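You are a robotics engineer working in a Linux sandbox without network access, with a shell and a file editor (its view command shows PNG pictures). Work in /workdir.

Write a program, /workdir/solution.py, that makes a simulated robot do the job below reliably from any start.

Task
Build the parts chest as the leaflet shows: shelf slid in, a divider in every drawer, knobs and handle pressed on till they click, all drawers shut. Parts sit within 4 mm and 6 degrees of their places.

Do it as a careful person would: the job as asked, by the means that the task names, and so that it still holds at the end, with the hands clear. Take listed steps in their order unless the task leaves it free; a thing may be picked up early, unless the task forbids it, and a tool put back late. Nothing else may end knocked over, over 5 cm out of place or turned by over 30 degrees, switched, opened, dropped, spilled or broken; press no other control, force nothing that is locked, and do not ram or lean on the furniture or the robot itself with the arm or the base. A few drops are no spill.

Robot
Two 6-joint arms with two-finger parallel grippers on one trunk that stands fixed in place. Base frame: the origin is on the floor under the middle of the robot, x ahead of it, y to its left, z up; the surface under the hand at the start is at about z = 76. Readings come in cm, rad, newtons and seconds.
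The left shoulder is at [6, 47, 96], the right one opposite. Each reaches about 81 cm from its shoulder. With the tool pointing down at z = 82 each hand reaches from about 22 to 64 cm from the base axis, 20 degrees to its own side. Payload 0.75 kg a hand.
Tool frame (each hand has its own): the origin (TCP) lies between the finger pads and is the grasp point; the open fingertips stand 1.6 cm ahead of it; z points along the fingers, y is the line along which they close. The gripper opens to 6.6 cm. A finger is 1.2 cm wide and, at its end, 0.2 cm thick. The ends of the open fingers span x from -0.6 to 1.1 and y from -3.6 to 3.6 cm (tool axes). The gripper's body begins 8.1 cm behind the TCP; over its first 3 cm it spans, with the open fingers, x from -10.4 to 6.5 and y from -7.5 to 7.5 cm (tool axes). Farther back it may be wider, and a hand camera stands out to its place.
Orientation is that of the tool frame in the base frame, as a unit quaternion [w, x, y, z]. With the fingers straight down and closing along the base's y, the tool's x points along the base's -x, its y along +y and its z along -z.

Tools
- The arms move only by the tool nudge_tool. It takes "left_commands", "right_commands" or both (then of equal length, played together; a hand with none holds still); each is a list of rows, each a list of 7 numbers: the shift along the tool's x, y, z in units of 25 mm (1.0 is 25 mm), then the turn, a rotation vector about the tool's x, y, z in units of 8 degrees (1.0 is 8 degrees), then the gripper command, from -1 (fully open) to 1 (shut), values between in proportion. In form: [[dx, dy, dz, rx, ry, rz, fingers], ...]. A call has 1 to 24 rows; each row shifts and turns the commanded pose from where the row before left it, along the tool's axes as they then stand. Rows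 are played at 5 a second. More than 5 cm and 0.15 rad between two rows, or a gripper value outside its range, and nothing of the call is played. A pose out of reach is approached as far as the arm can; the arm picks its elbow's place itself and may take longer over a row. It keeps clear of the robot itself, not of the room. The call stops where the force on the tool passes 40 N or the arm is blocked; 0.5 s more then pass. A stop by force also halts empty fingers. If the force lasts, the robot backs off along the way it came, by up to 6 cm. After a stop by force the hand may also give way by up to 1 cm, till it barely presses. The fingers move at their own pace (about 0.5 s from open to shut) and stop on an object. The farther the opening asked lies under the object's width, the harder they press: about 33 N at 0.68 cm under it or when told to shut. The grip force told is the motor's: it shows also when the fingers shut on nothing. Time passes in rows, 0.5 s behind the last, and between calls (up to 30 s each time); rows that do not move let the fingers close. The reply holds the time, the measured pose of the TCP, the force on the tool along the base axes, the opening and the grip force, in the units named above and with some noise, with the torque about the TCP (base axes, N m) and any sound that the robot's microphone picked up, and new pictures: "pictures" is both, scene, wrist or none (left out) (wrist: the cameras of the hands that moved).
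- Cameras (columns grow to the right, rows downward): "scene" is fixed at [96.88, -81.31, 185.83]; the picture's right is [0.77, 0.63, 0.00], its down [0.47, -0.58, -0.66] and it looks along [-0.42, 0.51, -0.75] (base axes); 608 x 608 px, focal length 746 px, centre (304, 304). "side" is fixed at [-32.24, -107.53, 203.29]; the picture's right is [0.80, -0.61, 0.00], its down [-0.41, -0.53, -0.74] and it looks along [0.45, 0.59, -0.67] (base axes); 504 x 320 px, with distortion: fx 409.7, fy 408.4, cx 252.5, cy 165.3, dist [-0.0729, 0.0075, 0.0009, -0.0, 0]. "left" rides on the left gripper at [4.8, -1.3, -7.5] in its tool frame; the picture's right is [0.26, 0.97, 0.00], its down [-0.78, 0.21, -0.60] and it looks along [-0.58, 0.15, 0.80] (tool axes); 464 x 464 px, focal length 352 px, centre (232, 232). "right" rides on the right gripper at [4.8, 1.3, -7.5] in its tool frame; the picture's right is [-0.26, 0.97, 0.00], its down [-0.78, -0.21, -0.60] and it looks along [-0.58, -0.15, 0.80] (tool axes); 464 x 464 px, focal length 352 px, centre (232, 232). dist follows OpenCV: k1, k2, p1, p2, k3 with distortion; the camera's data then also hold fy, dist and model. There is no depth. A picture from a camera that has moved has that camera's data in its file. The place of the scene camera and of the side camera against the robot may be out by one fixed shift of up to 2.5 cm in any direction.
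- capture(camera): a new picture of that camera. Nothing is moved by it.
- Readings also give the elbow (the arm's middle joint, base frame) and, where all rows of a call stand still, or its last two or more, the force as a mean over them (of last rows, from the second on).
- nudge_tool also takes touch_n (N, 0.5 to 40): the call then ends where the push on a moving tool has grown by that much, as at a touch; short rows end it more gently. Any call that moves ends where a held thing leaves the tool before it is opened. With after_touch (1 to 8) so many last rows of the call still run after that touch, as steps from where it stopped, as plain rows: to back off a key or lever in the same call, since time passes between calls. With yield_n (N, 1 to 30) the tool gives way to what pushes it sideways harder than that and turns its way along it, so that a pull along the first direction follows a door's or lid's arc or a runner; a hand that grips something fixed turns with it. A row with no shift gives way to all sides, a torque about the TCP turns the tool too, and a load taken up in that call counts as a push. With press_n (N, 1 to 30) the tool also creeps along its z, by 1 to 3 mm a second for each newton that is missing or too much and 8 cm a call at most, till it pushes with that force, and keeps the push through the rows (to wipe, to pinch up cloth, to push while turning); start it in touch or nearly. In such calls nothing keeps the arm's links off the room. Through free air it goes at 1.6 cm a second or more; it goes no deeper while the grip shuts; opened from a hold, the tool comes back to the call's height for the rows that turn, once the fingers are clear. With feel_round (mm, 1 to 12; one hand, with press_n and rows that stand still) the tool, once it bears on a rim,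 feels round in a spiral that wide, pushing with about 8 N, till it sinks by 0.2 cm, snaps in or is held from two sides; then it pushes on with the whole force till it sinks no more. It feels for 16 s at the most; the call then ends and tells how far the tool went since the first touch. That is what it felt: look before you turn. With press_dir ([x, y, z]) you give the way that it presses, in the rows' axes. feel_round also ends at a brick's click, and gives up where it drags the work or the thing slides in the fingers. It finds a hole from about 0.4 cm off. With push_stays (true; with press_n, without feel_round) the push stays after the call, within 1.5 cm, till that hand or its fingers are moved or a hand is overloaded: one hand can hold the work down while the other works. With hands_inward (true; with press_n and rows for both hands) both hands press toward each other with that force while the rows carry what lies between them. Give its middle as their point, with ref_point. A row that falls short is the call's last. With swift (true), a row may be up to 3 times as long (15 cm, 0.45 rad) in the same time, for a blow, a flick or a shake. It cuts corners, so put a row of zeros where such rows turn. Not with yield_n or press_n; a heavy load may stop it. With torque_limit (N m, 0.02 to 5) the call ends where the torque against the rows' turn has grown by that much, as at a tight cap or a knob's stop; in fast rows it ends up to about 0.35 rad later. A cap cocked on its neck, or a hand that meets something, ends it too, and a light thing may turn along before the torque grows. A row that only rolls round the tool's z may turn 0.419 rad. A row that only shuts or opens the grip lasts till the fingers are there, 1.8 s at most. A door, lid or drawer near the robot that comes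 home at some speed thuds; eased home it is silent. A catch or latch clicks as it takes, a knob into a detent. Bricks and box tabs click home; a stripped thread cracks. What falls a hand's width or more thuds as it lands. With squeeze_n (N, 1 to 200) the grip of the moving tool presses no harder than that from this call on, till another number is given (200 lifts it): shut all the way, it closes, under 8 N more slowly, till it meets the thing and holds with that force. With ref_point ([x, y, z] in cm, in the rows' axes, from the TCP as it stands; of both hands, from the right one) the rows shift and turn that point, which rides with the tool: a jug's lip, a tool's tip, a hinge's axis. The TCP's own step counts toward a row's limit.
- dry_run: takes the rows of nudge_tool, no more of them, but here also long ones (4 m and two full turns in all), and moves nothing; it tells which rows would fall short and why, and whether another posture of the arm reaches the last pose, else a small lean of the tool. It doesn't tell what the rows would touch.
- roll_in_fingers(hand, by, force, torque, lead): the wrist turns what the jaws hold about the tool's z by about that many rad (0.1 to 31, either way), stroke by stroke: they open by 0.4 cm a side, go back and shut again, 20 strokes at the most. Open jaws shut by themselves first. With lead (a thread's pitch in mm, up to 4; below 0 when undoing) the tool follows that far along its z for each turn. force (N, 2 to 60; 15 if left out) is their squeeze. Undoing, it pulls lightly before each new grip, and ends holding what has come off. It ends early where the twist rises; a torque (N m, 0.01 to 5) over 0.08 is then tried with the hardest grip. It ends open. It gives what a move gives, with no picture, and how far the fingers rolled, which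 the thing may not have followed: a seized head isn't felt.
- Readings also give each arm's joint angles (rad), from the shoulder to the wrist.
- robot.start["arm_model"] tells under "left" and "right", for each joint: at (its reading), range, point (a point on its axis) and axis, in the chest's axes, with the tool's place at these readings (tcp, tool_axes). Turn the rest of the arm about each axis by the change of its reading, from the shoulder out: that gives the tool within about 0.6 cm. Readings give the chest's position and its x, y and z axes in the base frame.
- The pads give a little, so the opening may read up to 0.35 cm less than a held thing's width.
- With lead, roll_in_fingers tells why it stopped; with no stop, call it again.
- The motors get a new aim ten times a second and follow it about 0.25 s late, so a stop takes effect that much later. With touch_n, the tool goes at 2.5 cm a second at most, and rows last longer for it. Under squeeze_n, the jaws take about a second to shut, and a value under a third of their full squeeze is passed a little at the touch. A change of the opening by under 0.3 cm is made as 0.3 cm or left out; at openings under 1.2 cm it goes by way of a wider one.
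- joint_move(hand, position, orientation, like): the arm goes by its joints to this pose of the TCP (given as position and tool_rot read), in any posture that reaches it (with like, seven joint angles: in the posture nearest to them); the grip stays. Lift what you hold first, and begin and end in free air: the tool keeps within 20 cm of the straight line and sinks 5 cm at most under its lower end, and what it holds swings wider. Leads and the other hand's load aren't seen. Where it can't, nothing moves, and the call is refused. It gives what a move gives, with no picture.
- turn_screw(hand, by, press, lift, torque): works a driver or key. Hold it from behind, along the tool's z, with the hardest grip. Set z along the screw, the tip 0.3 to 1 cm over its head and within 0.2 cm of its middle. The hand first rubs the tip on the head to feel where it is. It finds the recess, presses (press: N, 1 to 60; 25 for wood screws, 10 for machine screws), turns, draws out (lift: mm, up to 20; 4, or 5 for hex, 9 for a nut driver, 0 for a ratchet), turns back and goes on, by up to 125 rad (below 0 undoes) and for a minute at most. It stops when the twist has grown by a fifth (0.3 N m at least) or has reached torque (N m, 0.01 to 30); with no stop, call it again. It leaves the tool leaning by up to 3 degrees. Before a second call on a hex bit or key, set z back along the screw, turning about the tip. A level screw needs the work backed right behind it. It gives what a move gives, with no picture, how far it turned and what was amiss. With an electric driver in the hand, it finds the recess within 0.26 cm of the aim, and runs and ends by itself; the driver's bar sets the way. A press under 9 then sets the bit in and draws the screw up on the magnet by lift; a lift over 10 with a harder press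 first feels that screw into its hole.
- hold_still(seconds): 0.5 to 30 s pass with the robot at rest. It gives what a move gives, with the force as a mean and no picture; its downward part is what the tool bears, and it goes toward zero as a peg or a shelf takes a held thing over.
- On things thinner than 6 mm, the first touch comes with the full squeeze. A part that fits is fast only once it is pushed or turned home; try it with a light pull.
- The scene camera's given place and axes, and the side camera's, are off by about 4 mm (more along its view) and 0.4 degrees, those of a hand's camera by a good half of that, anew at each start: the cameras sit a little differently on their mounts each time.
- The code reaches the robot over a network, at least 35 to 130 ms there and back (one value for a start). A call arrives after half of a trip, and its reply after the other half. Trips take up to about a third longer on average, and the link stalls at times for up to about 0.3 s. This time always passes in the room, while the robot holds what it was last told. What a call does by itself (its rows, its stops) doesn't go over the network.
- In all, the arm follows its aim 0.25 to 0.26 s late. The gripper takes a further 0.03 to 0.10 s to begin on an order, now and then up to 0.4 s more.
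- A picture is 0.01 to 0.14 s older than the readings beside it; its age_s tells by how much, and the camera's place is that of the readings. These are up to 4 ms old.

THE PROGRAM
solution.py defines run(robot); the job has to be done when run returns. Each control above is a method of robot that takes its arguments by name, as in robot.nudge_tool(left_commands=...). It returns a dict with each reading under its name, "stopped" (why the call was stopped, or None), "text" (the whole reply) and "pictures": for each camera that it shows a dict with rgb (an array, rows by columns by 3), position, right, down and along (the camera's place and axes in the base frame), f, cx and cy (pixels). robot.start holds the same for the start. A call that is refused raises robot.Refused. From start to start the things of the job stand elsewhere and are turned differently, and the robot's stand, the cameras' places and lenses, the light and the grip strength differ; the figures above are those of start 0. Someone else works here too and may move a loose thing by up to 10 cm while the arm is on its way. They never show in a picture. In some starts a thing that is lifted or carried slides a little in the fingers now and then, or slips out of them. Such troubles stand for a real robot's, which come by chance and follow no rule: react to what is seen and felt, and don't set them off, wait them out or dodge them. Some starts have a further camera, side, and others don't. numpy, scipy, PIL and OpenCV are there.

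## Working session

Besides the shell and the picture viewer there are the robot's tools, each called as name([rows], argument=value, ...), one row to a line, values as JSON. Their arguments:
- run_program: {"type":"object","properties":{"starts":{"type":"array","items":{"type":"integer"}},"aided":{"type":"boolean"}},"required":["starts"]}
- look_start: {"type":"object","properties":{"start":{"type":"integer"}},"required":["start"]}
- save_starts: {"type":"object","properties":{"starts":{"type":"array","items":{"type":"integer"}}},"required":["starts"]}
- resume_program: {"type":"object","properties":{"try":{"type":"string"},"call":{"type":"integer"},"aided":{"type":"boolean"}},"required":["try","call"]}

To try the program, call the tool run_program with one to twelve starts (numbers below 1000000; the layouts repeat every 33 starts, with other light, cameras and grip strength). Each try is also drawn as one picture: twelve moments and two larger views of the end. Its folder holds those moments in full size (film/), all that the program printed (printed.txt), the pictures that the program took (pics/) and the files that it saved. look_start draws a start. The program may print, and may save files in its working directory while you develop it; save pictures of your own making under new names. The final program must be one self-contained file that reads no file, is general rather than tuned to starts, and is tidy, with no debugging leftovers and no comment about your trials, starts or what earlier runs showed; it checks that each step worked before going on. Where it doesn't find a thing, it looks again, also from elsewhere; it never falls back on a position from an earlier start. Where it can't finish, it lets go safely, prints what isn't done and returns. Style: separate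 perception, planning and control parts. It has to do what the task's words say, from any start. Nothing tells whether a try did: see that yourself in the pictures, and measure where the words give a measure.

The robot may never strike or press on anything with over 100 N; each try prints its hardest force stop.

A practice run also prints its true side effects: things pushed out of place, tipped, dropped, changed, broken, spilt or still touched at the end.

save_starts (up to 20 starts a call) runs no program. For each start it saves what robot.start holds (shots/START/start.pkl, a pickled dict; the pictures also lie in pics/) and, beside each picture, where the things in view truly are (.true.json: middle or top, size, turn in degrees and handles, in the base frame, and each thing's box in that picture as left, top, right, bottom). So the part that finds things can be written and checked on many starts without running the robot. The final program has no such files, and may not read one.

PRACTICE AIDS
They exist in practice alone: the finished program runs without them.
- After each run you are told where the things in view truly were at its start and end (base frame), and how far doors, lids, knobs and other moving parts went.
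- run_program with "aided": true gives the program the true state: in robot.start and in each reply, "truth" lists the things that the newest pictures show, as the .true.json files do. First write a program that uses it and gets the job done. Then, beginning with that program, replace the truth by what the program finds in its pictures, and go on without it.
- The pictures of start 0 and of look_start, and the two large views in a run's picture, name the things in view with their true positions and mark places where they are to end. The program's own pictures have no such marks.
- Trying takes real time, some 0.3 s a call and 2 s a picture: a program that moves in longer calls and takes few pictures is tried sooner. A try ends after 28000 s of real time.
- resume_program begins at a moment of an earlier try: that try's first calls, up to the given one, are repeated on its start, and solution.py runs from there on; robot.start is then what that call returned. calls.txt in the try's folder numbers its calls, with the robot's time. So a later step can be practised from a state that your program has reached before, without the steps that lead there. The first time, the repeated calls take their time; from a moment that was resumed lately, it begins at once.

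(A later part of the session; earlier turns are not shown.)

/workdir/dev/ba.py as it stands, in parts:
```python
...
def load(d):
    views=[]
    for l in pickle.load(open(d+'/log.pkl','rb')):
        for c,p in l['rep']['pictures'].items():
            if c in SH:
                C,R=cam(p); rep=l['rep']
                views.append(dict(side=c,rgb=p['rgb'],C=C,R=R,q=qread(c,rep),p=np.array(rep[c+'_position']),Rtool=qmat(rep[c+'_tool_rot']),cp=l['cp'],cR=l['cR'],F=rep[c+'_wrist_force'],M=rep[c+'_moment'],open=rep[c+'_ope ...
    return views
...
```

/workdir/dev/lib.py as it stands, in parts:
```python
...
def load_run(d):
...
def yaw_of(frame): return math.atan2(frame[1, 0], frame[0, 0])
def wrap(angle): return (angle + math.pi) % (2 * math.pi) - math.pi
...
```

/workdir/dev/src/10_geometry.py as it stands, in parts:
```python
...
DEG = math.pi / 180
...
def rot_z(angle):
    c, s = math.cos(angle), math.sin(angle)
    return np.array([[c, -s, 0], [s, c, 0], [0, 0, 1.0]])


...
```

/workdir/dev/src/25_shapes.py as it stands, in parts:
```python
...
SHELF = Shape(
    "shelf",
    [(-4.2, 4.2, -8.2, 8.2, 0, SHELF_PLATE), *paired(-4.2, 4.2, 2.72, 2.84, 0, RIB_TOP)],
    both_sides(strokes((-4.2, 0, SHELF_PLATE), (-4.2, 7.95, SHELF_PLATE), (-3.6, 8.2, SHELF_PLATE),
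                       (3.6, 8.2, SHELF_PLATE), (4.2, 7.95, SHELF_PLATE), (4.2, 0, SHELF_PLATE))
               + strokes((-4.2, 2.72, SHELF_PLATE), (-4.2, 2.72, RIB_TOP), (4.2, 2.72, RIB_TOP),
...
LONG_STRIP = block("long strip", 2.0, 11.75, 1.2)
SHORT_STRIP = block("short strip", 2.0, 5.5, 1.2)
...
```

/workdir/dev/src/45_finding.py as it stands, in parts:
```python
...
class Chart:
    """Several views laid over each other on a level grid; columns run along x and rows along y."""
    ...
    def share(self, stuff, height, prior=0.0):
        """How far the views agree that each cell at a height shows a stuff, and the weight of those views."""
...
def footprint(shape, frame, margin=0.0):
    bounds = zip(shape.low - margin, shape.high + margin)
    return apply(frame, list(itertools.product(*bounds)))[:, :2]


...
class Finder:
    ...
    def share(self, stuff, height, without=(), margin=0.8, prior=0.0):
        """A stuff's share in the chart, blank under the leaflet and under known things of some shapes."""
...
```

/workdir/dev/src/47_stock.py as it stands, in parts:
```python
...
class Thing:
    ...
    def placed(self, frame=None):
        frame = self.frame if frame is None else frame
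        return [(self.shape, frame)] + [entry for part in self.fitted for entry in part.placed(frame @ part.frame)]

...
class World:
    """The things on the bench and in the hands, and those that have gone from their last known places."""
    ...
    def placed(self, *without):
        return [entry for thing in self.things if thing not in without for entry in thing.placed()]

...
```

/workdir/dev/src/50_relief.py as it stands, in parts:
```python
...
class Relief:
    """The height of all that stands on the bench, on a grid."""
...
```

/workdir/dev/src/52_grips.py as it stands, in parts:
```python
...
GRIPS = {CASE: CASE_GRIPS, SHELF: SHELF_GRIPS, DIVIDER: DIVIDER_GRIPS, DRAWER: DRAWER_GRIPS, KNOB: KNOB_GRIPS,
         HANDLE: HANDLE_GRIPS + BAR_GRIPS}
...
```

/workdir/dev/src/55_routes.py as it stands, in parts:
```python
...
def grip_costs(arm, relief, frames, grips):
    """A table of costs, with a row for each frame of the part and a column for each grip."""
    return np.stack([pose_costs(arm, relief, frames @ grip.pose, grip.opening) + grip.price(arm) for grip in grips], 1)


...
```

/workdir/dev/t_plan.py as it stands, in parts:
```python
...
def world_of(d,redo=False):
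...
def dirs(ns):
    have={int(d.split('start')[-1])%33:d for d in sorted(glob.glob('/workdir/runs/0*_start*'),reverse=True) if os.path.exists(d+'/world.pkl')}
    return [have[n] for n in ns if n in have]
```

View /workdir/v/a.png

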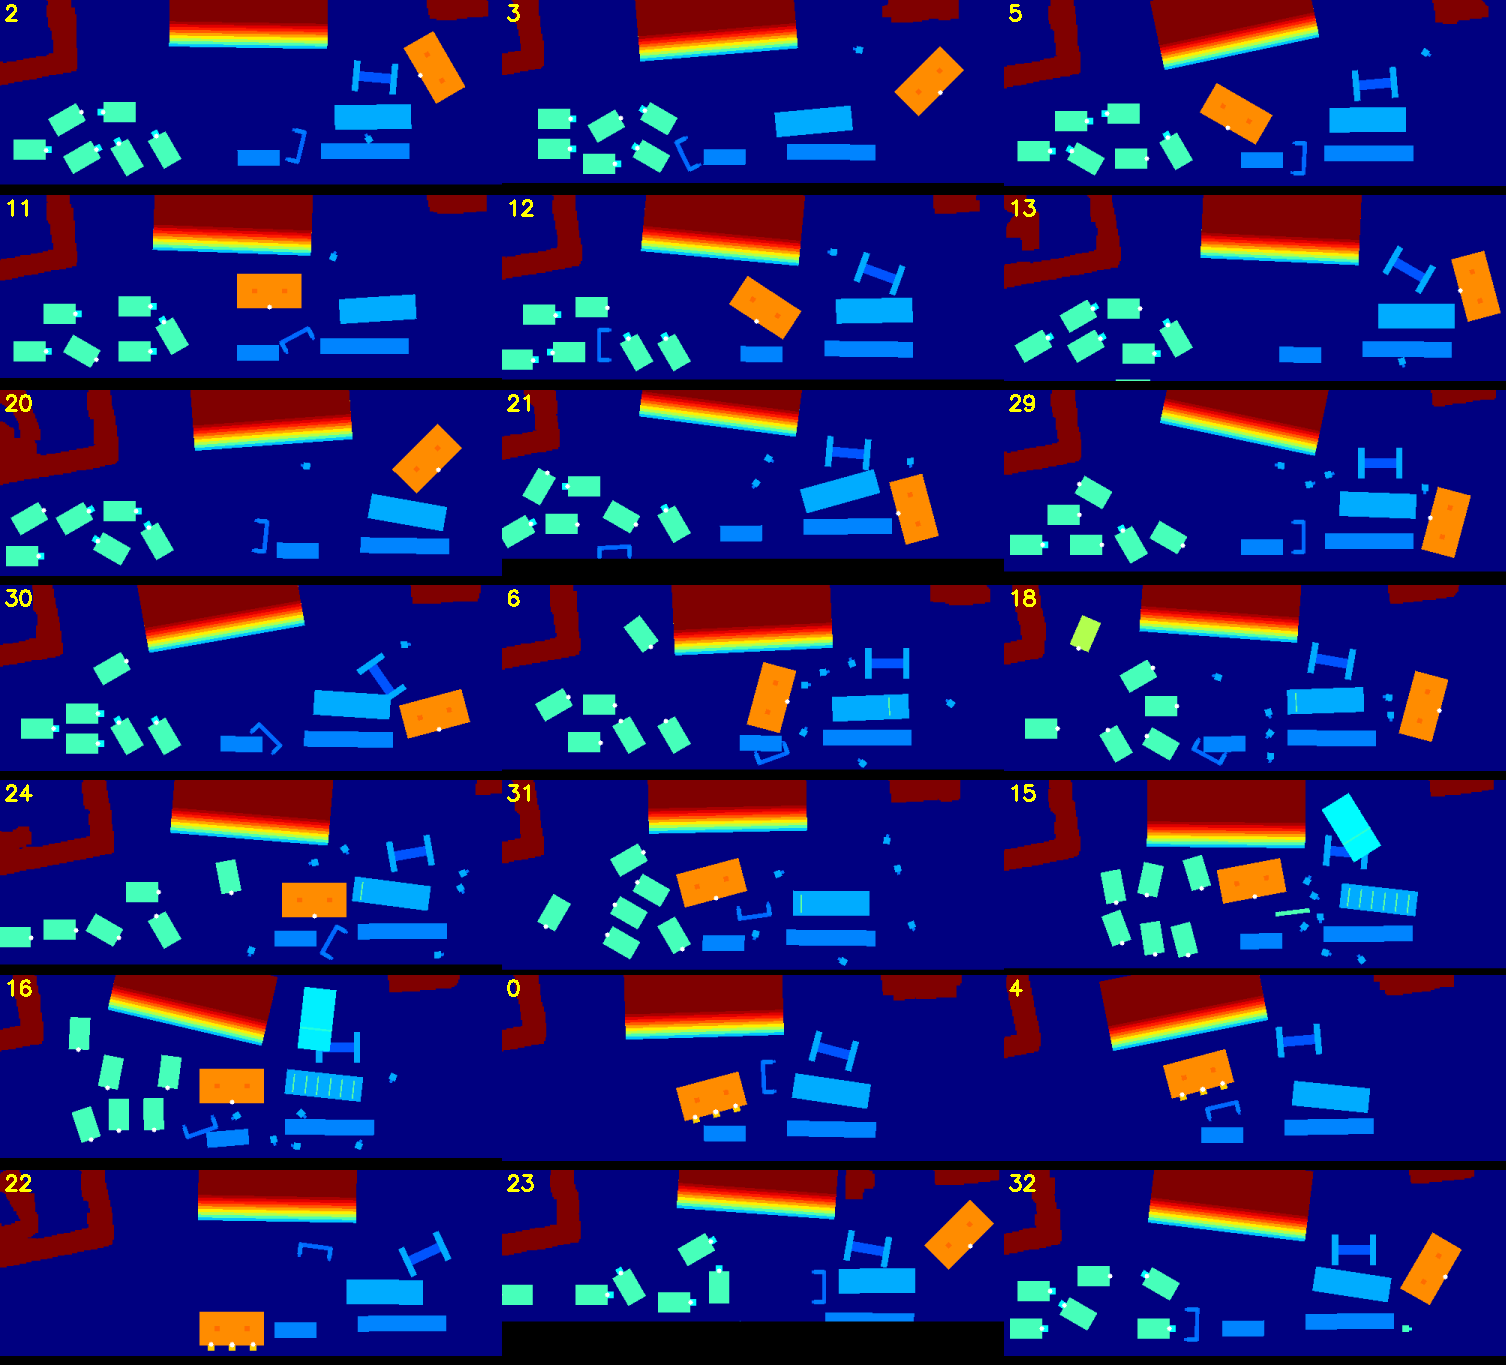

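```bash
cd /workdir/dev; cat > t_take.py <<'E'
from t_plan import *
ns=list(eval('np.r_['+sys.argv[1]+']')); lim=float(sys.argv[2])
for n,d in zip(ns,dirs(ns)):
    w,arms=world_of(d); w.blind=w.blind[:0]; R=Relief(w,*[t for t in w.things if t.shape in PARTS]); out=[]
    E=Relief(World())
    for t in w.things:
        if t.shape in PARTS:
            c=min(grip_costs(a,R,t.frame[None],GRIPS[t.shape]).min() for a in arms.values())
            e=min(grip_costs(a,E,t.frame[None],GRIPS[t.shape]).min() for a in arms.values())
            if c>lim:
                a=min(arms.values(),key=lambda a:np.linalg.norm(a.shoulder-t.frame[:3,3])); v=t.frame[:2,3]-a.shoulder[:2]
                out.append(f'{t.shape.name[:3]} r{np.hypot(*v):.0f} rel{wrap(yaw_of(t.frame)-math.atan2(v[1],v[0]))/DEG:.0f} {c:.0f}/{e:.0f}'+(f' up{rot_z(-math.atan2(v[1],v[0]))@t.frame[:3,2]}' if t.shape is SHELF else ''))
    if out: print(n,' | '.join(out))
E
python3 t_take.py 0:33 9
```

```text
2 kno r43 rel15 inf/0
3 kno r67 rel65 inf/inf
5 kno r64 rel-120 inf/inf
6 dra r68 rel54 inf/inf
12 kno r67 rel67 inf/inf
13 kno r33 rel-171 inf/0
15 she r68 rel-74 inf/inf up[0.11 0.08 0.99]
16 she r71 rel62 inf/inf up[ 0.12 -0.06  0.99] | kno r50 rel-168 inf/0
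18 kno r67 rel108 inf/inf
20 kno r65 rel54 inf/inf
21 kno r68 rel103 inf/inf | kno r71 rel-155 inf/inf
22 han r61 rel-34 inf/inf
24 dra r68 rel51 inf/inf | kno r62 rel75 inf/inf
29 kno r60 rel-105 inf/inf | kno r60 rel-98 inf/inf | kno r69 rel51 inf/inf
30 kno r62 rel-87 inf/inf
31 kno r64 rel-102 inf/inf
32 she r69 rel56 9/9 up[ 0.08 -0.05  1.  ]
```

```bash
cd /workdir/dev; cat > /tmp/x.py <<'E'
import sys; sys.path.insert(0,'/workdir/dev')
from t_plan import *
for n,d in zip((21,23,4),dirs((21,23,4))):
    D,arms,V=load_run(d); C=Chart(V['tour'][:24]); S=C.share('bench',0,prior=.5)[0]
    print(n,world_of(d)[0].edge,np.median(S,0)[4:50:2].round(1),np.percentile(S,80,axis=0)[4:50:2].round(1),sep='\n')
E
python3 /tmp/x.py; python3 - <<'E'
import pickle,glob
print(sorted((int(f.split('start')[1].split('/')[0]),round(pickle.load(open(f,'rb'))[1],1)) for f in glob.glob('/workdir/runs/*/world.pkl')))
E
```

```text
21
39.1
[0.3 0.3 0.4 0.4 0.4 0.2 0.2 0.1 0.1 0.3 0.5 0.7 1.  1.  1.  1.  1.  1.  1.  1.  1.  1.  1. ]
[0.5 0.5 0.5 0.6 0.5 0.4 0.3 0.3 0.2 0.4 0.7 1.  1.  1.  1.  1.  1.  1.  1.  1.  1.  1.  1. ]
23
43.65
[0.5 0.5 0.5 0.5 0.5 0.8 1.  1.  1.  1.  1.  1.  1.  1.  1.  0.7 0.7 0.6 0.6 0.8 0.8 0.8 0.9]
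[0.8 0.8 0.8 0.8 0.7 0.9 1.  1.  1.  1.  1.  1.  1.  1.  1.  1.  1.  1.  1.  1.  1.  1.  1. ]
4
34.550000000000004
[0.3 0.3 0.3 0.3 0.5 0.9 1.  1.  1.  1.  1.  0.9 0.9 0.9 0.9 0.9 0.9 0.9 0.9 0.9 0.9 0.9 1. ]
[0.5 0.5 0.5 0.5 0.9 1.  1.  1.  1.  1.  1.  1.  1.  1.  1.  1.  1.  1.  1.  1.  1.  1.  1. ]
[(0, 34.6), (1, 34.9), (2, 34.9), (3, 35.2), (4, 34.6), (4, 34.6), (5, 34.6), (6, 34.9), (7, 34.2), (8, 34.6), (9, 34.6), (10, 34.2), (11, 35.2), (12, 34.9), (13, 34.6), (14, 34.6), (15, 33.9), (16, 35.2), (17, 34.9), (18, 34.6), (19, 34.6), (20, 34.6), (21, 39.1), (22, 34.6), (23, 43.6), (24, 34.9), (25, 34.9), (26, 34.6), (27, 34.9), (28, 34.2), (29, 35.6), (30, 34.6), (31, 33.5), (32, 34.6)]
```

```bash
cd /workdir/dev; cat > /tmp/x.py <<'E'
import sys; sys.path.insert(0,'/workdir/dev')
from t_plan import *
o=[]
for n,d in zip(range(33),dirs(range(33))):
    w,_=world_of(d)
    o.append(f"{n}:{min(footprint(s,F)[:,0].min() for s,F in w.placed() if s in (LONG_STRIP,SHORT_STRIP))-w.edge:.1f}/{min(footprint(s,F)[:,0].min() for s,F in w.placed())-w.edge:.1f}")
print(*o)
E
python3 /tmp/x.py
```

```text
0:5.0/0.3 1:4.6/-0.7 2:4.8/0.5 3:4.6/2.8 4:4.6/2.1 5:4.7/2.3 6:4.8/0.3 7:5.0/-1.6 8:4.8/1.7 9:5.1/-0.7 10:5.0/1.7 11:4.5/2.2 12:4.5/-1.3 13:4.7/-0.9 14:4.9/1.2 15:5.0/0.9 16:2.6/2.1 17:4.8/-0.7 18:4.9/1.1 19:4.9/-0.5 20:4.4/1.4 21:4.5/-0.7 22:4.6/2.1 23:-4.2/-6.9 24:4.7/0.8 25:4.7/-2.7 26:2.7/2.3 27:4.8/-0.9 28:5.2/1.3 29:4.3/1.0 30:4.8/2.4 31:4.8/0.9 32:5.1/1.6
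```

```bash
cd /workdir/dev; wc -l src/*; cat src/00* src/10* src/20*
```

```text
    17 src/00_head.py
   119 src/10_geometry.py
   125 src/20_kinematics.py
   183 src/25_shapes.py
   189 src/30_views.py
   198 src/40_edges.py
   259 src/45_finding.py
   117 src/47_stock.py
    40 src/48_closeup.py
    67 src/50_relief.py
    62 src/52_grips.py
   199 src/55_routes.py
   123 src/57_fittings.py
    93 src/58_stations.py
   202 src/60_control.py
   280 src/70_skills.py
   133 src/75_docking.py
   263 src/80_job.py
  2669 total
"""Builds the parts chest: shelf, six dividers, six knobs, six drawers and the handle, in this order."""

import collections
import contextlib
import copy
import functools
import itertools
import math

import cv2
import numpy as np

cv2.setNumThreads(1)


class Failure(Exception):
    """A step did not work."""
# ---------------------------------------------------------------------------
# Geometry: poses are 4 x 4 matrices, lengths are in cm, angles in rad
# ---------------------------------------------------------------------------

X, Y, Z = np.eye(3)
DEG = math.pi / 180
TABLE_Z = 76.0


def rotation(vector):
    return cv2.Rodrigues(np.asarray(vector, float))[0]


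def rotation_vector(matrix):
    axis = 0.5 * np.array([matrix[2, 1] - matrix[1, 2], matrix[0, 2] - matrix[2, 0],
                           matrix[1, 0] - matrix[0, 1]])
    sine, cosine = np.linalg.norm(axis), 0.5 * (np.trace(matrix) - 1)
    if cosine < -0.99:
        return cv2.Rodrigues(np.ascontiguousarray(matrix))[0].ravel()
    return axis * (math.atan2(sine, cosine) / sine if sine > 1e-9 else 1.0)


def quaternion_matrix(q):
    w, x, y, z = np.asarray(q, float) / np.linalg.norm(q)
    return np.array([[1 - 2 * (y * y + z * z), 2 * (x * y - w * z), 2 * (x * z + w * y)],
                     [2 * (x * y + w * z), 1 - 2 * (x * x + z * z), 2 * (y * z - w * x)],
                     [2 * (x * z - w * y), 2 * (y * z + w * x), 1 - 2 * (x * x + y * y)]])


def rot_x(angle):
    c, s = math.cos(angle), math.sin(angle)
    return np.array([[1.0, 0, 0], [0, c, -s], [0, s, c]])


def rot_y(angle):
    c, s = math.cos(angle), math.sin(angle)
    return np.array([[c, 0, s], [0, 1.0, 0], [-s, 0, c]])


def rot_z(angle):
    c, s = math.cos(angle), math.sin(angle)
    return np.array([[c, -s, 0], [s, c, 0], [0, 0, 1.0]])


def pose(position=(0, 0, 0), axes=None):
    result = np.eye(4)
    result[:3, 3] = position
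    if axes is not None:
        result[:3, :3] = axes
    return result


def flat_pose(x, y, yaw, z=TABLE_Z):
    return pose((x, y, z), rot_z(yaw))


def inverse(frame):
    return pose(-frame[:3, :3].T @ frame[:3, 3], frame[:3, :3].T)


def apply(frame, points):
    return np.asarray(points, float) @ frame[:3, :3].T + frame[:3, 3]


def apply_each(frames, points):
    """The points as each of many frames places them."""
    return (frames[:, :3, :3] @ points.T + frames[:, :3, 3:]).transpose(0, 2, 1)


def shifted(frames, offset):
    result = np.array(frames)
    result[..., :3, 3] += offset
    return result


def turned(frame, angle=math.pi):
    return frame @ pose(axes=rot_z(angle))


def distance(first, second):
    return float(np.linalg.norm(first[:3, 3] - second[:3, 3]))


def nudged(frame, twist):
    """The frame shifted and turned about its own origin, both along the outer axes."""
    return pose(frame[:3, 3] + twist[:3], rotation(twist[3:]) @ frame[:3, :3])


def difference(start, end):
    """The twist for which nudged(start, twist) is end."""
    return np.r_[end[:3, 3] - start[:3, 3], rotation_vector(end[:3, :3] @ start[:3, :3].T)]


def blend(start, end, share):
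    return nudged(start, share * difference(start, end))


def along_bench(start, end):
    """The start moved to the end as far as sliding and turning on a level does that."""
    return nudged(start, difference(start, end) * (1, 1, 0, 0, 0, 1))


def ramp(values, start, end):
    return np.clip((values - start) / (end - start), 0, 1)


def unit(vector):
    return np.asarray(vector, float) / np.linalg.norm(vector)


def cross(a, b):
    return np.stack([a[..., 1] * b[..., 2] - a[..., 2] * b[..., 1],
                     a[..., 2] * b[..., 0] - a[..., 0] * b[..., 2],
                     a[..., 0] * b[..., 1] - a[..., 1] * b[..., 0]], -1)


def tool_axes(yaw=0.0, pitch=0.0, lean=0.0):
    """Fingers down, the camera looking toward yaw; pitch swings them that way, lean to its left."""
    return rot_z(yaw) @ rot_x(lean) @ rot_y(-pitch) @ np.diag([-1.0, 1.0, -1.0])
# ---------------------------------------------------------------------------
# Kinematics
# ---------------------------------------------------------------------------

SIDES = ("left", "right")
UPPER_ARM = np.array([5.955, 0.0, 30.0])
FOREARM = 30.0
HAND_LENGTH = 19.98
JOINT_LOW = np.array([-3.0, -1.75, 0.36, -2.98, -1.78, -2.98])
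JOINT_HIGH = np.array([3.0, 1.19, 3.0, 2.98, 2.14, 2.98])

# Sections of a finger from its tip back: z, least and most x, inner and outer y beyond half the opening
FINGER = np.array([(1.6, -0.1, 0.88, 0.0, 0.12), (-3.3, -1.85, 1.9, 0.5, 2.3), (-4.0, -2.15, 2.6, 0.55, 2.6),
                   (-4.7, -2.5, 2.9, 0.6, 2.8), (-5.7, -2.9, 2.8, 0.6, 2.8), (-7.7, -2.2, 2.2, 0.6, 2.8)])
FINGERTIP = np.array([0.4, 0.0, 1.58])
# Centres of the balls that cover the gripper's rail, cameras, motor and wrist
BALL_RADIUS = 1.5
BALLS = np.array([(x, y, -9.1) for x in (-2.4, 0.8) for y in np.linspace(-6.3, 6.3, 6)]
                 + [(x, side * y, z) for side in (1, -1) for x, y, z in (
                     (5.3, 1.5, -8.7), (3.2, 1.5, -9.5), (-5.5, 1.8, -10.9), (-8.0, 1.8, -10.9), (-10.6, 1.8, -10.9),
                     (-10.6, 1.8, -13.0), (-2.7, 1.8, -15.5), (0.7, 1.8, -12.5), (0.7, 1.8, -15.5),
                     (-2.3, 2.3, -20.0), (2.3, 2.3, -20.0))])


@functools.lru_cache
def finger_points(opening):
    """Points along the fingers' outer edges."""
    depths = np.array([1.6, 0.7, -0.4, -1.7, -3.3, -4.7, -6.2])
    low, high, _, outer = (np.interp(-depths, -FINGER[:, 0], column) for column in FINGER.T[1:])
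    return np.vstack([np.c_[x, side * (opening / 2 + outer), depths] for x in (low, high) for side in (1, -1)])


def finger_corners(section, opening, side):
    z, low, high, inner, outer = section
    return np.array([(x, side * (opening / 2 + y), z) for x in (low, high) for y in (inner, outer)])


class Arm:
    """One arm's chain, what calibration finds about it, and how often each grip has failed with it."""

    def __init__(self, side, start):
        self.side = side
        self.sign = 1.0 if side == "left" else -1.0
        shoulder = np.array(start["arm_model"][side]["point"][1], float)
        self.shoulder = np.round(shoulder + start["chest position"], 1)
        self.joint_signs = np.array([-self.sign, 1, 1, -self.sign, 1, -self.sign])
        along = unit([-0.577, 0.1527 * self.sign, 0.8024])
        right = unit(np.cross(along, Z) * self.sign) * self.sign
        self.nominal_mount = pose((4.77, -1.26 * self.sign, -7.505),
                                  np.c_[right, np.cross(along, right), along])
        self.set_calibration(np.zeros(12))
        self.bench_colour = np.ones(3)
        self.setbacks = collections.Counter()

    def set_calibration(self, values):
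        self.calibration = np.array(values, float)
        self.offsets = self.calibration[:6]
        self.mount = nudged(self.nominal_mount, self.calibration[6:])

    def chain(self, q):
        """The tool's pose, the joints' axes and a point on each axis."""
        base = rot_z(q[0])
        elbow = self.shoulder + base @ rot_y(q[1]) @ UPPER_ARM
        forearm = base @ rot_y(q[1] + q[2])
        wrist = elbow + forearm[:, 2] * FOREARM
        rolled = forearm @ rot_z(q[3])
        hand = rolled @ rot_y(q[4])
        axes = np.array([Z, base[:, 1], base[:, 1], forearm[:, 2], rolled[:, 1], hand[:, 2]])
        points = np.array([self.shoulder, self.shoulder, elbow, wrist, wrist, wrist])
        return pose(wrist + hand[:, 2] * HAND_LENGTH, hand @ rot_z(q[5])), axes, points

    def forward(self, q):
        return self.chain(q)[0]

    def jacobian(self, q, point=None):
        tool, axes, points = self.chain(q)
        point = tool[:3, 3] if point is None else point
        return np.vstack([cross(axes, point - points).T, axes.T])

    def solve(self, tools):
        """Joint angles, with the wrist bent downward, for any array of poses; NaN where out of reach."""
        wrist = tools[..., :3, 3] - HAND_LENGTH * tools[..., :3, 2] - self.shoulder
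        radius, height = np.hypot(wrist[..., 0], wrist[..., 1]), wrist[..., 2]
        upper, crank = math.hypot(UPPER_ARM[0], UPPER_ARM[2]), math.atan2(UPPER_ARM[0], UPPER_ARM[2])
        cosine = (radius ** 2 + height ** 2 - upper ** 2 - FOREARM ** 2) / (2 * upper * FOREARM)
        bend = np.arccos(np.where(np.abs(cosine) <= 1, cosine, np.nan))
        swing = np.arctan2(wrist[..., 1], wrist[..., 0])
        slope = np.arctan2(radius, height) - np.arctan2(FOREARM * np.sin(bend), upper + FOREARM * cosine) + bend
        outward = np.cos(swing)[..., None] * tools[..., 0, :3] + np.sin(swing)[..., None] * tools[..., 1, :3]
        across = np.cos(swing)[..., None] * tools[..., 1, :3] - np.sin(swing)[..., None] * tools[..., 0, :3]
        along = np.sin(slope)[..., None] * outward + np.cos(slope)[..., None] * tools[..., 2, :3]
        below = np.cos(slope) * outward[..., 2] - np.sin(slope) * tools[..., 2, 2]
        return np.stack([swing, slope - bend - crank, bend + crank, np.arctan2(across[..., 2], below),
                         np.arccos(np.clip(along[..., 2], -1, 1)), np.arctan2(along[..., 1], -along[..., 0])], -1)

    def room(self, q):
        """How far the joint that is nearest to a limit is from it."""
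        motors = q - self.offsets
        return np.nan_to_num(np.minimum(motors - JOINT_LOW, JOINT_HIGH - motors).min(-1), nan=-1)

    def strain(self, tools):
        """How awkward poses are: 0 when easy, some units near the limits and infinite beyond them."""
        q = self.solve(tools)
        room = self.room(q)
        awkward = (3 * ramp(room, 0.45, 0.08) + 3 * ramp(q[..., 4], 0.6, 0.2) ** 2
                   + 2 * ramp(np.abs(q[..., 3]), 1.0, 2.0))
        return np.where((room > 0.08) & (q[..., 4] > 0.2) & (np.abs(q[..., 3]) < 2.0), awkward, np.inf)

    def within_reach(self, tool, radius=59.2):
        """The pose, drawn level toward the shoulder if it is too far from it."""
        wrist = tool[:3, 3] - HAND_LENGTH * tool[:3, 2] - self.shoulder
        excess = math.hypot(wrist[0], wrist[1]) - math.sqrt(max(radius ** 2 - wrist[2] ** 2, 0))
        return shifted(tool, -max(excess, 0) * unit(wrist * (1, 1, 0)))

    def motor_angles(self, reply):
        """The joint readings, sharpened with the finer readings of the tool and the elbow."""
        q = np.array(reply[self.side + "_joint angles"], float)[[0, 1, 3, 4, 5, 6]] * self.joint_signs
        tool, axes, points = self.chain(q)
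        told = pose(reply[self.side + "_position"], quaternion_matrix(reply[self.side + "_tool_rot"]))
        elbow = np.zeros((3, 6))
        elbow[:, :2] = cross(axes[:2], points[2] - points[:2]).T
        rows = np.vstack([self.jacobian(q), elbow, np.eye(6)])
        misses = np.r_[difference(tool, told), reply[self.side + "_elbow"] - points[2], np.zeros(6)]
        weights = 1 / np.repeat([0.01, 0.001, 0.02, 0.0006, 0.0006], 3)
        return q + np.linalg.lstsq(rows * weights[:, None], misses * weights, rcond=None)[0]
```

```bash
cd /workdir/dev; cat src/25* src/47* src/52*
```

```text
# ---------------------------------------------------------------------------
# The parts' shapes. A part's x runs from its front to its back, its z upward.
# ---------------------------------------------------------------------------


class Shape:
    """Solid boxes, and the edges that show in pictures, cut into short pieces.

    An edge is (start, end, radius); one with a radius is the axis of a rod whose outline shows.
    A lump is a cloud of points on a round body whose outline shows.
    """

    def __init__(self, name, boxes, edges, piece=1.0, opaque=True, lumps=()):
        self.name, self.opaque, self.lumps = name, opaque, list(lumps)
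        bounds = np.sort(np.array(boxes, float).reshape(-1, 3, 2), axis=2)
        self.centres, self.halves = bounds.mean(2), np.diff(bounds, axis=2)[..., 0] / 2
        self.low, self.high = bounds[..., 0].min(0, initial=0), bounds[..., 1].max(0, initial=0)
        self.middle = (self.low + self.high) / 2
        pieces = []
        for start, end, radius in edges:
            start, end = np.array(start, float), np.array(end, float)
            count = max(1, round(np.linalg.norm(end - start) / piece))
            pieces += [np.r_[start + (end - start) * (index + 0.5) / count, (end - start) / count, side]
                       for index in range(count) for side in {radius, -radius}]
        pieces = np.reshape(pieces, (-1, 7))
        self.points, self.spans, self.radii = pieces[:, :3], pieces[:, 3:6], pieces[:, 6]

    def underside(self):
        """Points on the bottom and round the top of the box that holds the shape."""
        xs, ys = (np.linspace(low, high, int((high - low) / 1.6) + 2) for low, high in zip(self.low, self.high[:2]))
        return np.array([(x, y, self.low[2]) for x in xs for y in ys]
                        + [(x, y, self.high[2]) for x in xs[[0, -1]] for y in ys[[0, -1]]])

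    def joined(self, other, offset, marked=True):
        """This shape with another set square into it, whose edges count only if it is marked."""
        whole = copy.copy(self)
        if other.opaque:
            whole.centres = np.vstack([self.centres, other.centres + offset])
            whole.halves = np.vstack([self.halves, other.halves])
        if marked:
            whole.points = np.vstack([self.points, other.points + offset])
            whole.spans, whole.radii = np.vstack([self.spans, other.spans]), np.r_[self.radii, other.radii]
            whole.lumps = self.lumps + [lump + offset for lump in other.lumps]
        return whole


def strokes(*points, radius=0.0):
    return [(start, end, radius) for start, end in zip(points, points[1:])]


def loop(*points):
    return strokes(*points, points[0])


def level_loop(x0, x1, half_width, z):
    return loop((x0, -half_width, z), (x1, -half_width, z), (x1, half_width, z), (x0, half_width, z))


def circle(centre, radius, u, v, count=10):
    reach = radius * (1 + 3.3 / count ** 2)
    return loop(*[centre + reach * (math.cos(angle) * u + math.sin(angle) * v)
                  for angle in np.arange(count) * 2 * math.pi / count])


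def lathed(*profile):
    return np.array([(x, radius * math.cos(angle), radius * math.sin(angle))
                     for x, radius in profile for angle in np.arange(0, 360, 15) * DEG])


def both_sides(edges):
    flip = np.array([1, -1, 1])
    return edges + [(start * flip, end * flip, radius) for start, end, radius in edges]


def block_edges(half_depth, half_width, height):
    return (level_loop(-half_depth, half_depth, half_width, height)
            + level_loop(-half_depth, half_depth, half_width, 0)
            + both_sides([((x, half_width, 0), (x, half_width, height), 0.0)
                          for x in (-half_depth, half_depth)]))


def paired(x0, x1, y0, y1, z0, z1):
    return [(x0, x1, y0, y1, z0, z1), (x0, x1, -y0, -y1, z0, z1)]


def block(name, half_depth, half_width, height):
    return Shape(name, [(-half_depth, half_depth, -half_width, half_width, 0, height)],
                 block_edges(half_depth, half_width, height))


CASE_FRONT, CASE_FLOOR, CASE_LEDGE, CASE_TOP, SOCKET_TOP = -4.45, 1.35, 5.48, 9.85, 10.7
BAY_PITCH, SOCKET_Y = 5.58, 4.0
SHELF_PLATE, RIB_Y, RIB_TOP = 0.12, 2.79, 1.5
SILL_EDGES = ([edge for z in (1.23, CASE_FLOOR) for edge in strokes((-4.45, -8.35, z), (-4.45, 8.35, z))]
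              + both_sides([((-4.33, y, CASE_FLOOR), (-4.33, y, 2.73), 0.0) for y in (2.73, 2.85)]))
CASE = Shape(
    "case",
    [(-4.45, 4.45, -8.5, 8.5, 0, CASE_FLOOR), (-4.45, 4.45, -8.5, 8.5, 9.72, CASE_TOP),
     (4.3, 4.45, -8.5, 8.5, 0, CASE_TOP), *paired(-4.45, 4.45, 8.35, 8.5, 0, CASE_TOP),
     *paired(-0.55, 0.55, 3.45, 4.55, CASE_TOP, SOCKET_TOP)],
    block_edges(4.45, 8.5, CASE_TOP) + SILL_EDGES + strokes((-4.45, -8.35, 9.72), (-4.45, 8.35, 9.72))
    + both_sides(circle((0, SOCKET_Y, SOCKET_TOP), 0.7, X, Y, 8) + circle((0, SOCKET_Y, SOCKET_TOP), 0.35, X, Y, 6)
                 + strokes((0, SOCKET_Y, 10.0), (0, SOCKET_Y, 10.65), radius=0.7)),
    piece=1.4)

SHELF = Shape(
    "shelf",
    [(-4.2, 4.2, -8.2, 8.2, 0, SHELF_PLATE), *paired(-4.2, 4.2, 2.72, 2.84, 0, RIB_TOP)],
    both_sides(strokes((-4.2, 0, SHELF_PLATE), (-4.2, 7.95, SHELF_PLATE), (-3.6, 8.2, SHELF_PLATE),
                       (3.6, 8.2, SHELF_PLATE), (4.2, 7.95, SHELF_PLATE), (4.2, 0, SHELF_PLATE))
               + strokes((-4.2, 2.72, SHELF_PLATE), (-4.2, 2.72, RIB_TOP), (4.2, 2.72, RIB_TOP),
                         (4.2, 2.72, SHELF_PLATE))
               + strokes((-4.2, 0, 0), (-4.2, 7.95, 0)) + strokes((4.2, 0, 0), (4.2, 7.95, 0))
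               + strokes((-4.2, 2.84, SHELF_PLATE), (-4.2, 2.84, RIB_TOP), (4.2, 2.84, RIB_TOP),
                         (4.2, 2.84, SHELF_PLATE))),
    piece=1.3)

DRAWER_END, DRAWER_SIDE, DRAWER_TOP, DRAWER_WALL = 4.16, 2.52, 3.6, 0.12
GROOVE = np.array([0.3, 0.0, DRAWER_WALL])
HOLE = np.array([-DRAWER_END, 0.0, 1.8])
DRAWER = Shape(
    "drawer",
    [(-4.16, 4.16, -2.52, 2.52, 0, 0.12), (-4.16, -4.04, -2.6, 2.6, 0, 3.6), (4.04, 4.16, -2.52, 2.52, 0, 3.6),
     *paired(-4.16, 4.16, 2.4, 2.52, 0, 3.6)],
    block_edges(DRAWER_END, DRAWER_SIDE, DRAWER_TOP) + level_loop(-4.04, 4.04, 2.4, DRAWER_TOP)
    + circle(HOLE, 0.38, Y, Z, 8))

DIVIDER_TOP = 3.2
DIVIDER = Shape(
    "divider",
    [(-0.08, 0.08, -2.35, 2.35, 0, DIVIDER_TOP)],
    [edge for x in (-0.08, 0.08) for edge in loop((x, -2.35, 0), (x, 2.35, 0), (x, 2.35, 3.2), (x, -2.35, 3.2))],
    piece=0.8)

KNOB_RADIUS, KNOB_LENGTH, PIN_LENGTH = 0.8, 1.6, 0.8
KNOB = Shape(
    "knob", [(-KNOB_LENGTH, 0, -0.8, 0.8, -0.8, 0.8), (0, PIN_LENGTH, -0.3, 0.3, -0.3, 0.3)], [], opaque=False,
    lumps=[lathed((-1.6, 0.66), (-1.53, 0.76), (-1.4, 0.81), (-1.0, 0.82), (-0.55, 0.81), (0, 0.68)),
           lathed((0, 0.31), (0.3, 0.31), (0.6, 0.31), (0.8, 0.18))])

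WIRE_RADIUS, COLLAR_RADIUS, BAR_Z, HANDLE_PIN = 0.46, 0.61, 2.55, 0.7
HANDLE = Shape(
    "handle",
    [(-0.46, 0.46, -4.3, 4.3, 2.1, 3.0), *paired(-0.5, 0.5, 3.5, 4.5, 0, 2.6),
     *paired(-0.28, 0.28, 3.72, 4.28, -HANDLE_PIN, 0)],
    both_sides(strokes((0, 0, BAR_Z), (0, 2.8, BAR_Z), (0, 3.4, 2.39), (0, 3.84, 1.95), (0, 4, 1.35), (0, 4, 0.4),
                       radius=WIRE_RADIUS)
               + strokes((0, 4, 0.3), (0, 4, 0), radius=COLLAR_RADIUS)
               + strokes((0, 4, -0.05), (0, 4, -0.5), radius=0.28)),
    piece=0.7, opaque=False)
HANDLE_LYING, HANDLE_STANDING = pose((BAR_Z, 0, 0.62), rot_y(-93.5 * DEG)), pose(Z * HANDLE_PIN)

CASE_MARKS = Shape(
    "floor and ribs", [],
    SILL_EDGES + both_sides(strokes((-4.3, RIB_Y, 2.73), (3.0, RIB_Y, 2.73))
                            + strokes((-4.3, 8.35, CASE_FLOOR), (3.0, 8.35, CASE_FLOOR))), opaque=False)
DRAWER_MARKS = Shape(
    "hole and groove", [],
    circle(HOLE, 0.38, Y, Z, 10)
    + both_sides([((x, y, 0.6), (x, y, 3.2), 0.0) for x, y in ((0.44, 2.05), (0.72, 2.05), (0.72, 2.4))]),
    opaque=False)

RACK = block("rack", 3.2, 10.1, 1.6)
SLOTS = [pose((0, y, 0.8), rot_z(math.pi / 2)) for y in 3.2 * np.arange(-2.5, 3)]
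LONG_STRIP = block("long strip", 2.0, 11.75, 1.2)
SHORT_STRIP = block("short strip", 2.0, 5.5, 1.2)
REST = Shape("rest", [*paired(-4.0, 4.0, 4.3, 5.8, 0, 1.6), (-1.2, 1.2, -4.3, 4.3, 0, 0.8)],
             both_sides(loop((-4, 4.3, 1.6), (4, 4.3, 1.6), (4, 5.8, 1.6), (-4, 5.8, 1.6))))
LEAFLET_LEAN = 22 * DEG
LEAFLET = Shape("leaflet", [(0, 8, -21, 21, -1, 30.6)],
                loop((0, -21, 0.4), (0, 21, 0.4), (0, 21, 30.6), (0, -21, 30.6)), piece=2.5, opaque=False)


@functools.lru_cache
def hand_shape(opening):
    """A hand as it hides things from the other hand's camera."""
    depths = np.array([1.6, 0.6, -0.6, -2.0, -3.6, -7.7])
    low, high, inner, outer = (np.interp(-depths, -FINGER[:, 0], column) for column in FINGER.T[1:])
    fingers = [box for k in range(1, len(depths)) for box in paired(
        low[k] - 0.1, high[k] + 0.1, opening / 2 + inner[k - 1], opening / 2 + outer[k] + 0.1, depths[k], depths[k - 1])]
    return Shape("hand", fingers + [(-3.9, 2.3, -7.7, 7.7, -10.4, -7.6), (2, 6.7, -3, 3, -10, -7.2),
                                    (-12, -3, -3.2, 3.2, -14.3, -9.5), (-4.1, 3, -3.2, 3.2, -23, -10)], [])
# ---------------------------------------------------------------------------
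# Perception: keeping stock of what stands where
# ---------------------------------------------------------------------------

STOCK = {LEAFLET: 1, CASE: 1, LONG_STRIP: 1, RACK: 1, SHORT_STRIP: 1, REST: 1,
         DIVIDER: 6, DRAWER: 6, SHELF: 1, KNOB: 6, HANDLE: 1}
PARTS = (CASE, SHELF, DIVIDER, KNOB, DRAWER, HANDLE)


class Thing:
    """A loose thing or a part of one. The frames of its fitted parts are told in its own."""

    def __init__(self, shape):
        self.shape, self.frame, self.fitted = shape, np.eye(4), []
        self.seat, self.home, self.setbacks = None, False, 0

    def placed(self, frame=None):
        frame = self.frame if frame is None else frame
        return [(self.shape, frame)] + [entry for part in self.fitted for entry in part.placed(frame @ part.frame)]

    @property
    def look(self):
        """The shape that it shows. Drawers have too much play in their bays to serve as marks of the case."""
        whole = self.shape
        for part in self.fitted:
            whole = whole.joined(part.look, part.frame[:3, 3], part.home and part.shape not in (DRAWER, HANDLE))
        return whole

    def parts(self, shape):
        return [part for part in self.fitted if part.shape is shape]

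    @property
    def underside(self):
        return np.vstack([apply(seat, shape.underside) for shape, seat in self.placed(np.eye(4))
                          if shape is self.shape or shape is KNOB])


class World:
    """The things on the bench and in the hands, and those that have gone from their last known places."""

    def __init__(self):
        self.things, self.lost = [], []
        self.edge, self.clutter, self.blind = None, np.zeros((0, 2)), np.zeros((0, 2))

    def all(self, shape):
        return [thing for thing in self.things if thing.shape is shape]

    def placed(self, *without):
        return [entry for thing in self.things if thing not in without for entry in thing.placed()]

    def lacking(self, shape):
        entries = self.placed() + [entry for thing in self.lost for entry in thing.placed()[1:]]
        return STOCK[shape] - sum(entry[0] is shape for entry in entries)

    def lose(self, thing):
        if thing in self.things:
            self.things.remove(thing)
            self.lost.append(thing)

    def regain(self, thing):
        self.lost.remove(thing)
        self.things.append(thing)

    def nearest_lost(self, shape, frame):
        """The distance to the nearest lost thing of a shape, and that thing."""
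        return min(((distance(thing.frame, frame), thing) for thing in self.lost if thing.shape is shape),
                   key=lambda entry: entry[0], default=(math.inf, None))

    def fit(self, part, target, seat, short=0 * Z):
        self.things.remove(part)
        part.seat, part.frame, part.home = seat, shifted(seat, short), not np.any(short)
        target.fitted.append(part)

    def unfit(self, part, target):
        target.fitted.remove(part)
        part.frame = target.frame @ part.frame
        self.lost.append(part)


def confirm_things(world, finder, held):
    """Sharpens the poses of the things that the views bear out, and loses those that they deny."""
    for thing in [thing for thing in world.things if thing not in held]:
        frame, support, count = finder.fit(thing.look, thing.frame, level_ways(0.2, 2 * DEG))
        log("confirm", thing.shape.name, dd(thing.frame, frame), round(support, 2), count)
        if count >= 12 and support < 0.55:
            world.lose(thing)
        elif count >= 12:
            thing.frame = finder.faced(thing, frame, 6) if thing.shape in (CASE, DRAWER) and not thing.fitted else frame


def search_things(world, finder, shape):
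    """Finds those that are lacking of a shape; each is taken for the lost one that was nearest."""
    frames = finder.find(shape, world.lacking(shape))
    for frame in sorted(frames, key=lambda found: world.nearest_lost(shape, found)[0]):
        known = world.nearest_lost(shape, frame)[1]
        thing = known or Thing(shape)
        if shape in (CASE, DRAWER):
            frame = finder.faced(thing, frame, 6 if known or shape is DRAWER else 0)
        log("found", shape.name, desc(frame), known and dd(known.frame, frame))
        thing.frame = frame
        if known:
            world.lost.remove(known)
        world.things.append(thing)


def take_stock(world, views, held=()):
    finder = Finder(views, world)
    confirm_things(world, finder, held)
    for shape in STOCK:
        if world.lacking(shape) > 0:
            search_things(world, finder, shape)
        for thing in [thing for thing in world.lost if thing.shape is shape and shape not in PARTS]:
            world.regain(thing)
    if not held:
        world.edge = world.edge or finder.bench_edge()
        world.clutter = finder.clutter(world.edge)
        world.blind = finder.blind_spots() if any(map(world.lacking, PARTS)) else np.zeros((0, 2))
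# ---------------------------------------------------------------------------
# Planning: the ways to hold each part
# ---------------------------------------------------------------------------


class Grip:
    """The tool's pose in a part's frame, given by the fingertips' place and angles in degrees."""

    def __init__(self, tips, yaw, pitch, width, opening, cost=0.0, lean=0.0, resting=np.eye(4)):
        self.pose = inverse(resting) @ pose(tips, tool_axes(yaw * DEG, pitch * DEG, lean * DEG)) @ pose(-FINGERTIP)
        self.tips, self.yaw, self.pitch, self.lean = np.array(tips, float), yaw, pitch, lean
        self.width, self.opening, self.cost = width, opening, cost

    def price(self, arm):
        return self.cost + 1.5 * arm.setbacks[self]


def lowest_tips(pitch, gap):
    """The height of the fingertips' middle when their lower corner is a gap above a surface."""
    return gap + 0.5 * abs(math.sin(pitch * DEG))


CASE_GRIPS = [Grip((0, y, CASE_TOP + lowest_tips(pitch, 0.05)), yaw, pitch, 1.4, 3.2,
                   pitch / 25 + abs(math.cos(yaw * DEG)))
              for y in (-SOCKET_Y, SOCKET_Y) for yaw in range(0, 360, 30) for pitch in (0, 20, 35)]

SHELF_GRIPS = [Grip((x * math.cos(yaw * DEG), y, SHELF_PLATE + lowest_tips(pitch, 0.15)), yaw, pitch, 0.12, 2.0,
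                    abs(lean) / 2.5 + abs(x) / 5 + 2 * (pitch > 45), lean)
               for y in (-RIB_Y, RIB_Y) for yaw in (0, 180) for lean in (0, -8, 8, -16, 16)
               for x, pitch in ((0, 0), (0, 20), (0, 40), (-2.7, 25), (-2.7, 40), (-2.7, 50))]

DIVIDER_GRIPS = [Grip((0, 0, DIVIDER_TOP - 1.1), yaw, pitch, 0.16, 1.8, pitch / 20)
                 for yaw in (90, -90) for pitch in (0, 15, 30)]

DRAWER_GRIPS = [Grip((x * math.cos(yaw * DEG), 0, z), yaw, pitch, 5.1, 6.2, abs(x) / 5 + (z > 2) * 2 + (pitch < 0))
                for yaw in (0, 180) for z in (1.4, 2.4)
                for x, pitch in ((2.3, -20), (2.3, 0), (0, 0), (0.5, 20), (1, 40), (-2.6, 25), (-2.6, 42))]

KNOB_GRIPS = [Grip((-0.95 + 0.4 * math.sin(pitch * DEG) * math.cos(yaw * DEG), 0,
                    lowest_tips(pitch, 0.2) - KNOB_RADIUS), yaw, pitch, 1.6, opening, (pitch < 0) + (opening < 3))
              for yaw in (0, 180) for pitch in (-20, 0, 22, 40) for opening in (3.2, 2.4)]

LEG_GRIPS = [Grip((BAR_Z - 0.95 + 0.35 * math.sin(pitch * DEG), y, lowest_tips(pitch, 0.05)), yaw,
                  pitch * math.cos(yaw * DEG), 0.95, 2.0, (25 - pitch) / 10, resting=HANDLE_LYING)
             for y in (-SOCKET_Y, SOCKET_Y) for yaw in (0, 180) for pitch in (15, 25)]
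HANDLE_GRIPS = LEG_GRIPS + [Grip((0, y, lowest_tips(pitch, 0.05)), yaw, pitch, 0.93, 2.4, abs(y) / 2,
                                 resting=HANDLE_LYING) for y in (-1.8, 0, 1.8) for yaw in (-90, 90) for pitch in (0, 20)]
BAR_GRIPS = [Grip((0, 0, BAR_Z - 0.9), yaw, pitch, 0.93, 2.6, abs(pitch) / 20)
             for yaw in (-90, 90) for pitch in (-15, 0, 15, 30)]

GRIPS = {CASE: CASE_GRIPS, SHELF: SHELF_GRIPS, DIVIDER: DIVIDER_GRIPS, DRAWER: DRAWER_GRIPS, KNOB: KNOB_GRIPS,
         HANDLE: HANDLE_GRIPS + BAR_GRIPS}
STANCES = {KNOB: [pose(Z * KNOB_RADIUS)], HANDLE: [HANDLE_LYING, HANDLE_STANDING]}

# Where the shut fingertips bear on a part to push it home
PUSHES = {SHELF: [Grip((-4.7, y, -0.4), 0, pitch, 0, 0, abs(pitch - 36) / 10) for y in (-RIB_Y, RIB_Y) for pitch in (36, 45)],
          DRAWER: [Grip((-DRAWER_END - KNOB_LENGTH - 0.4, 0, 1.5), 0, pitch, 0, 0, abs(pitch - 36) / 10)
                   for pitch in (36, 45)],
          DIVIDER: [Grip(Z * DIVIDER_TOP, yaw, pitch, 0, 0, pitch / 10) for yaw in (0, 180) for pitch in (0, 15)],
          HANDLE: [Grip(Z * BAR_Z - WIRE_RADIUS * tool_axes(yaw * DEG, pitch * DEG)[:, 2], yaw, pitch, 0, 0,
                        abs(pitch) / 8 + abs(lean) / 15, lean)
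                   for yaw in (0, 180) for pitch in (-10, 0, 10, 20) for lean in (0, -20, 20)]}
```

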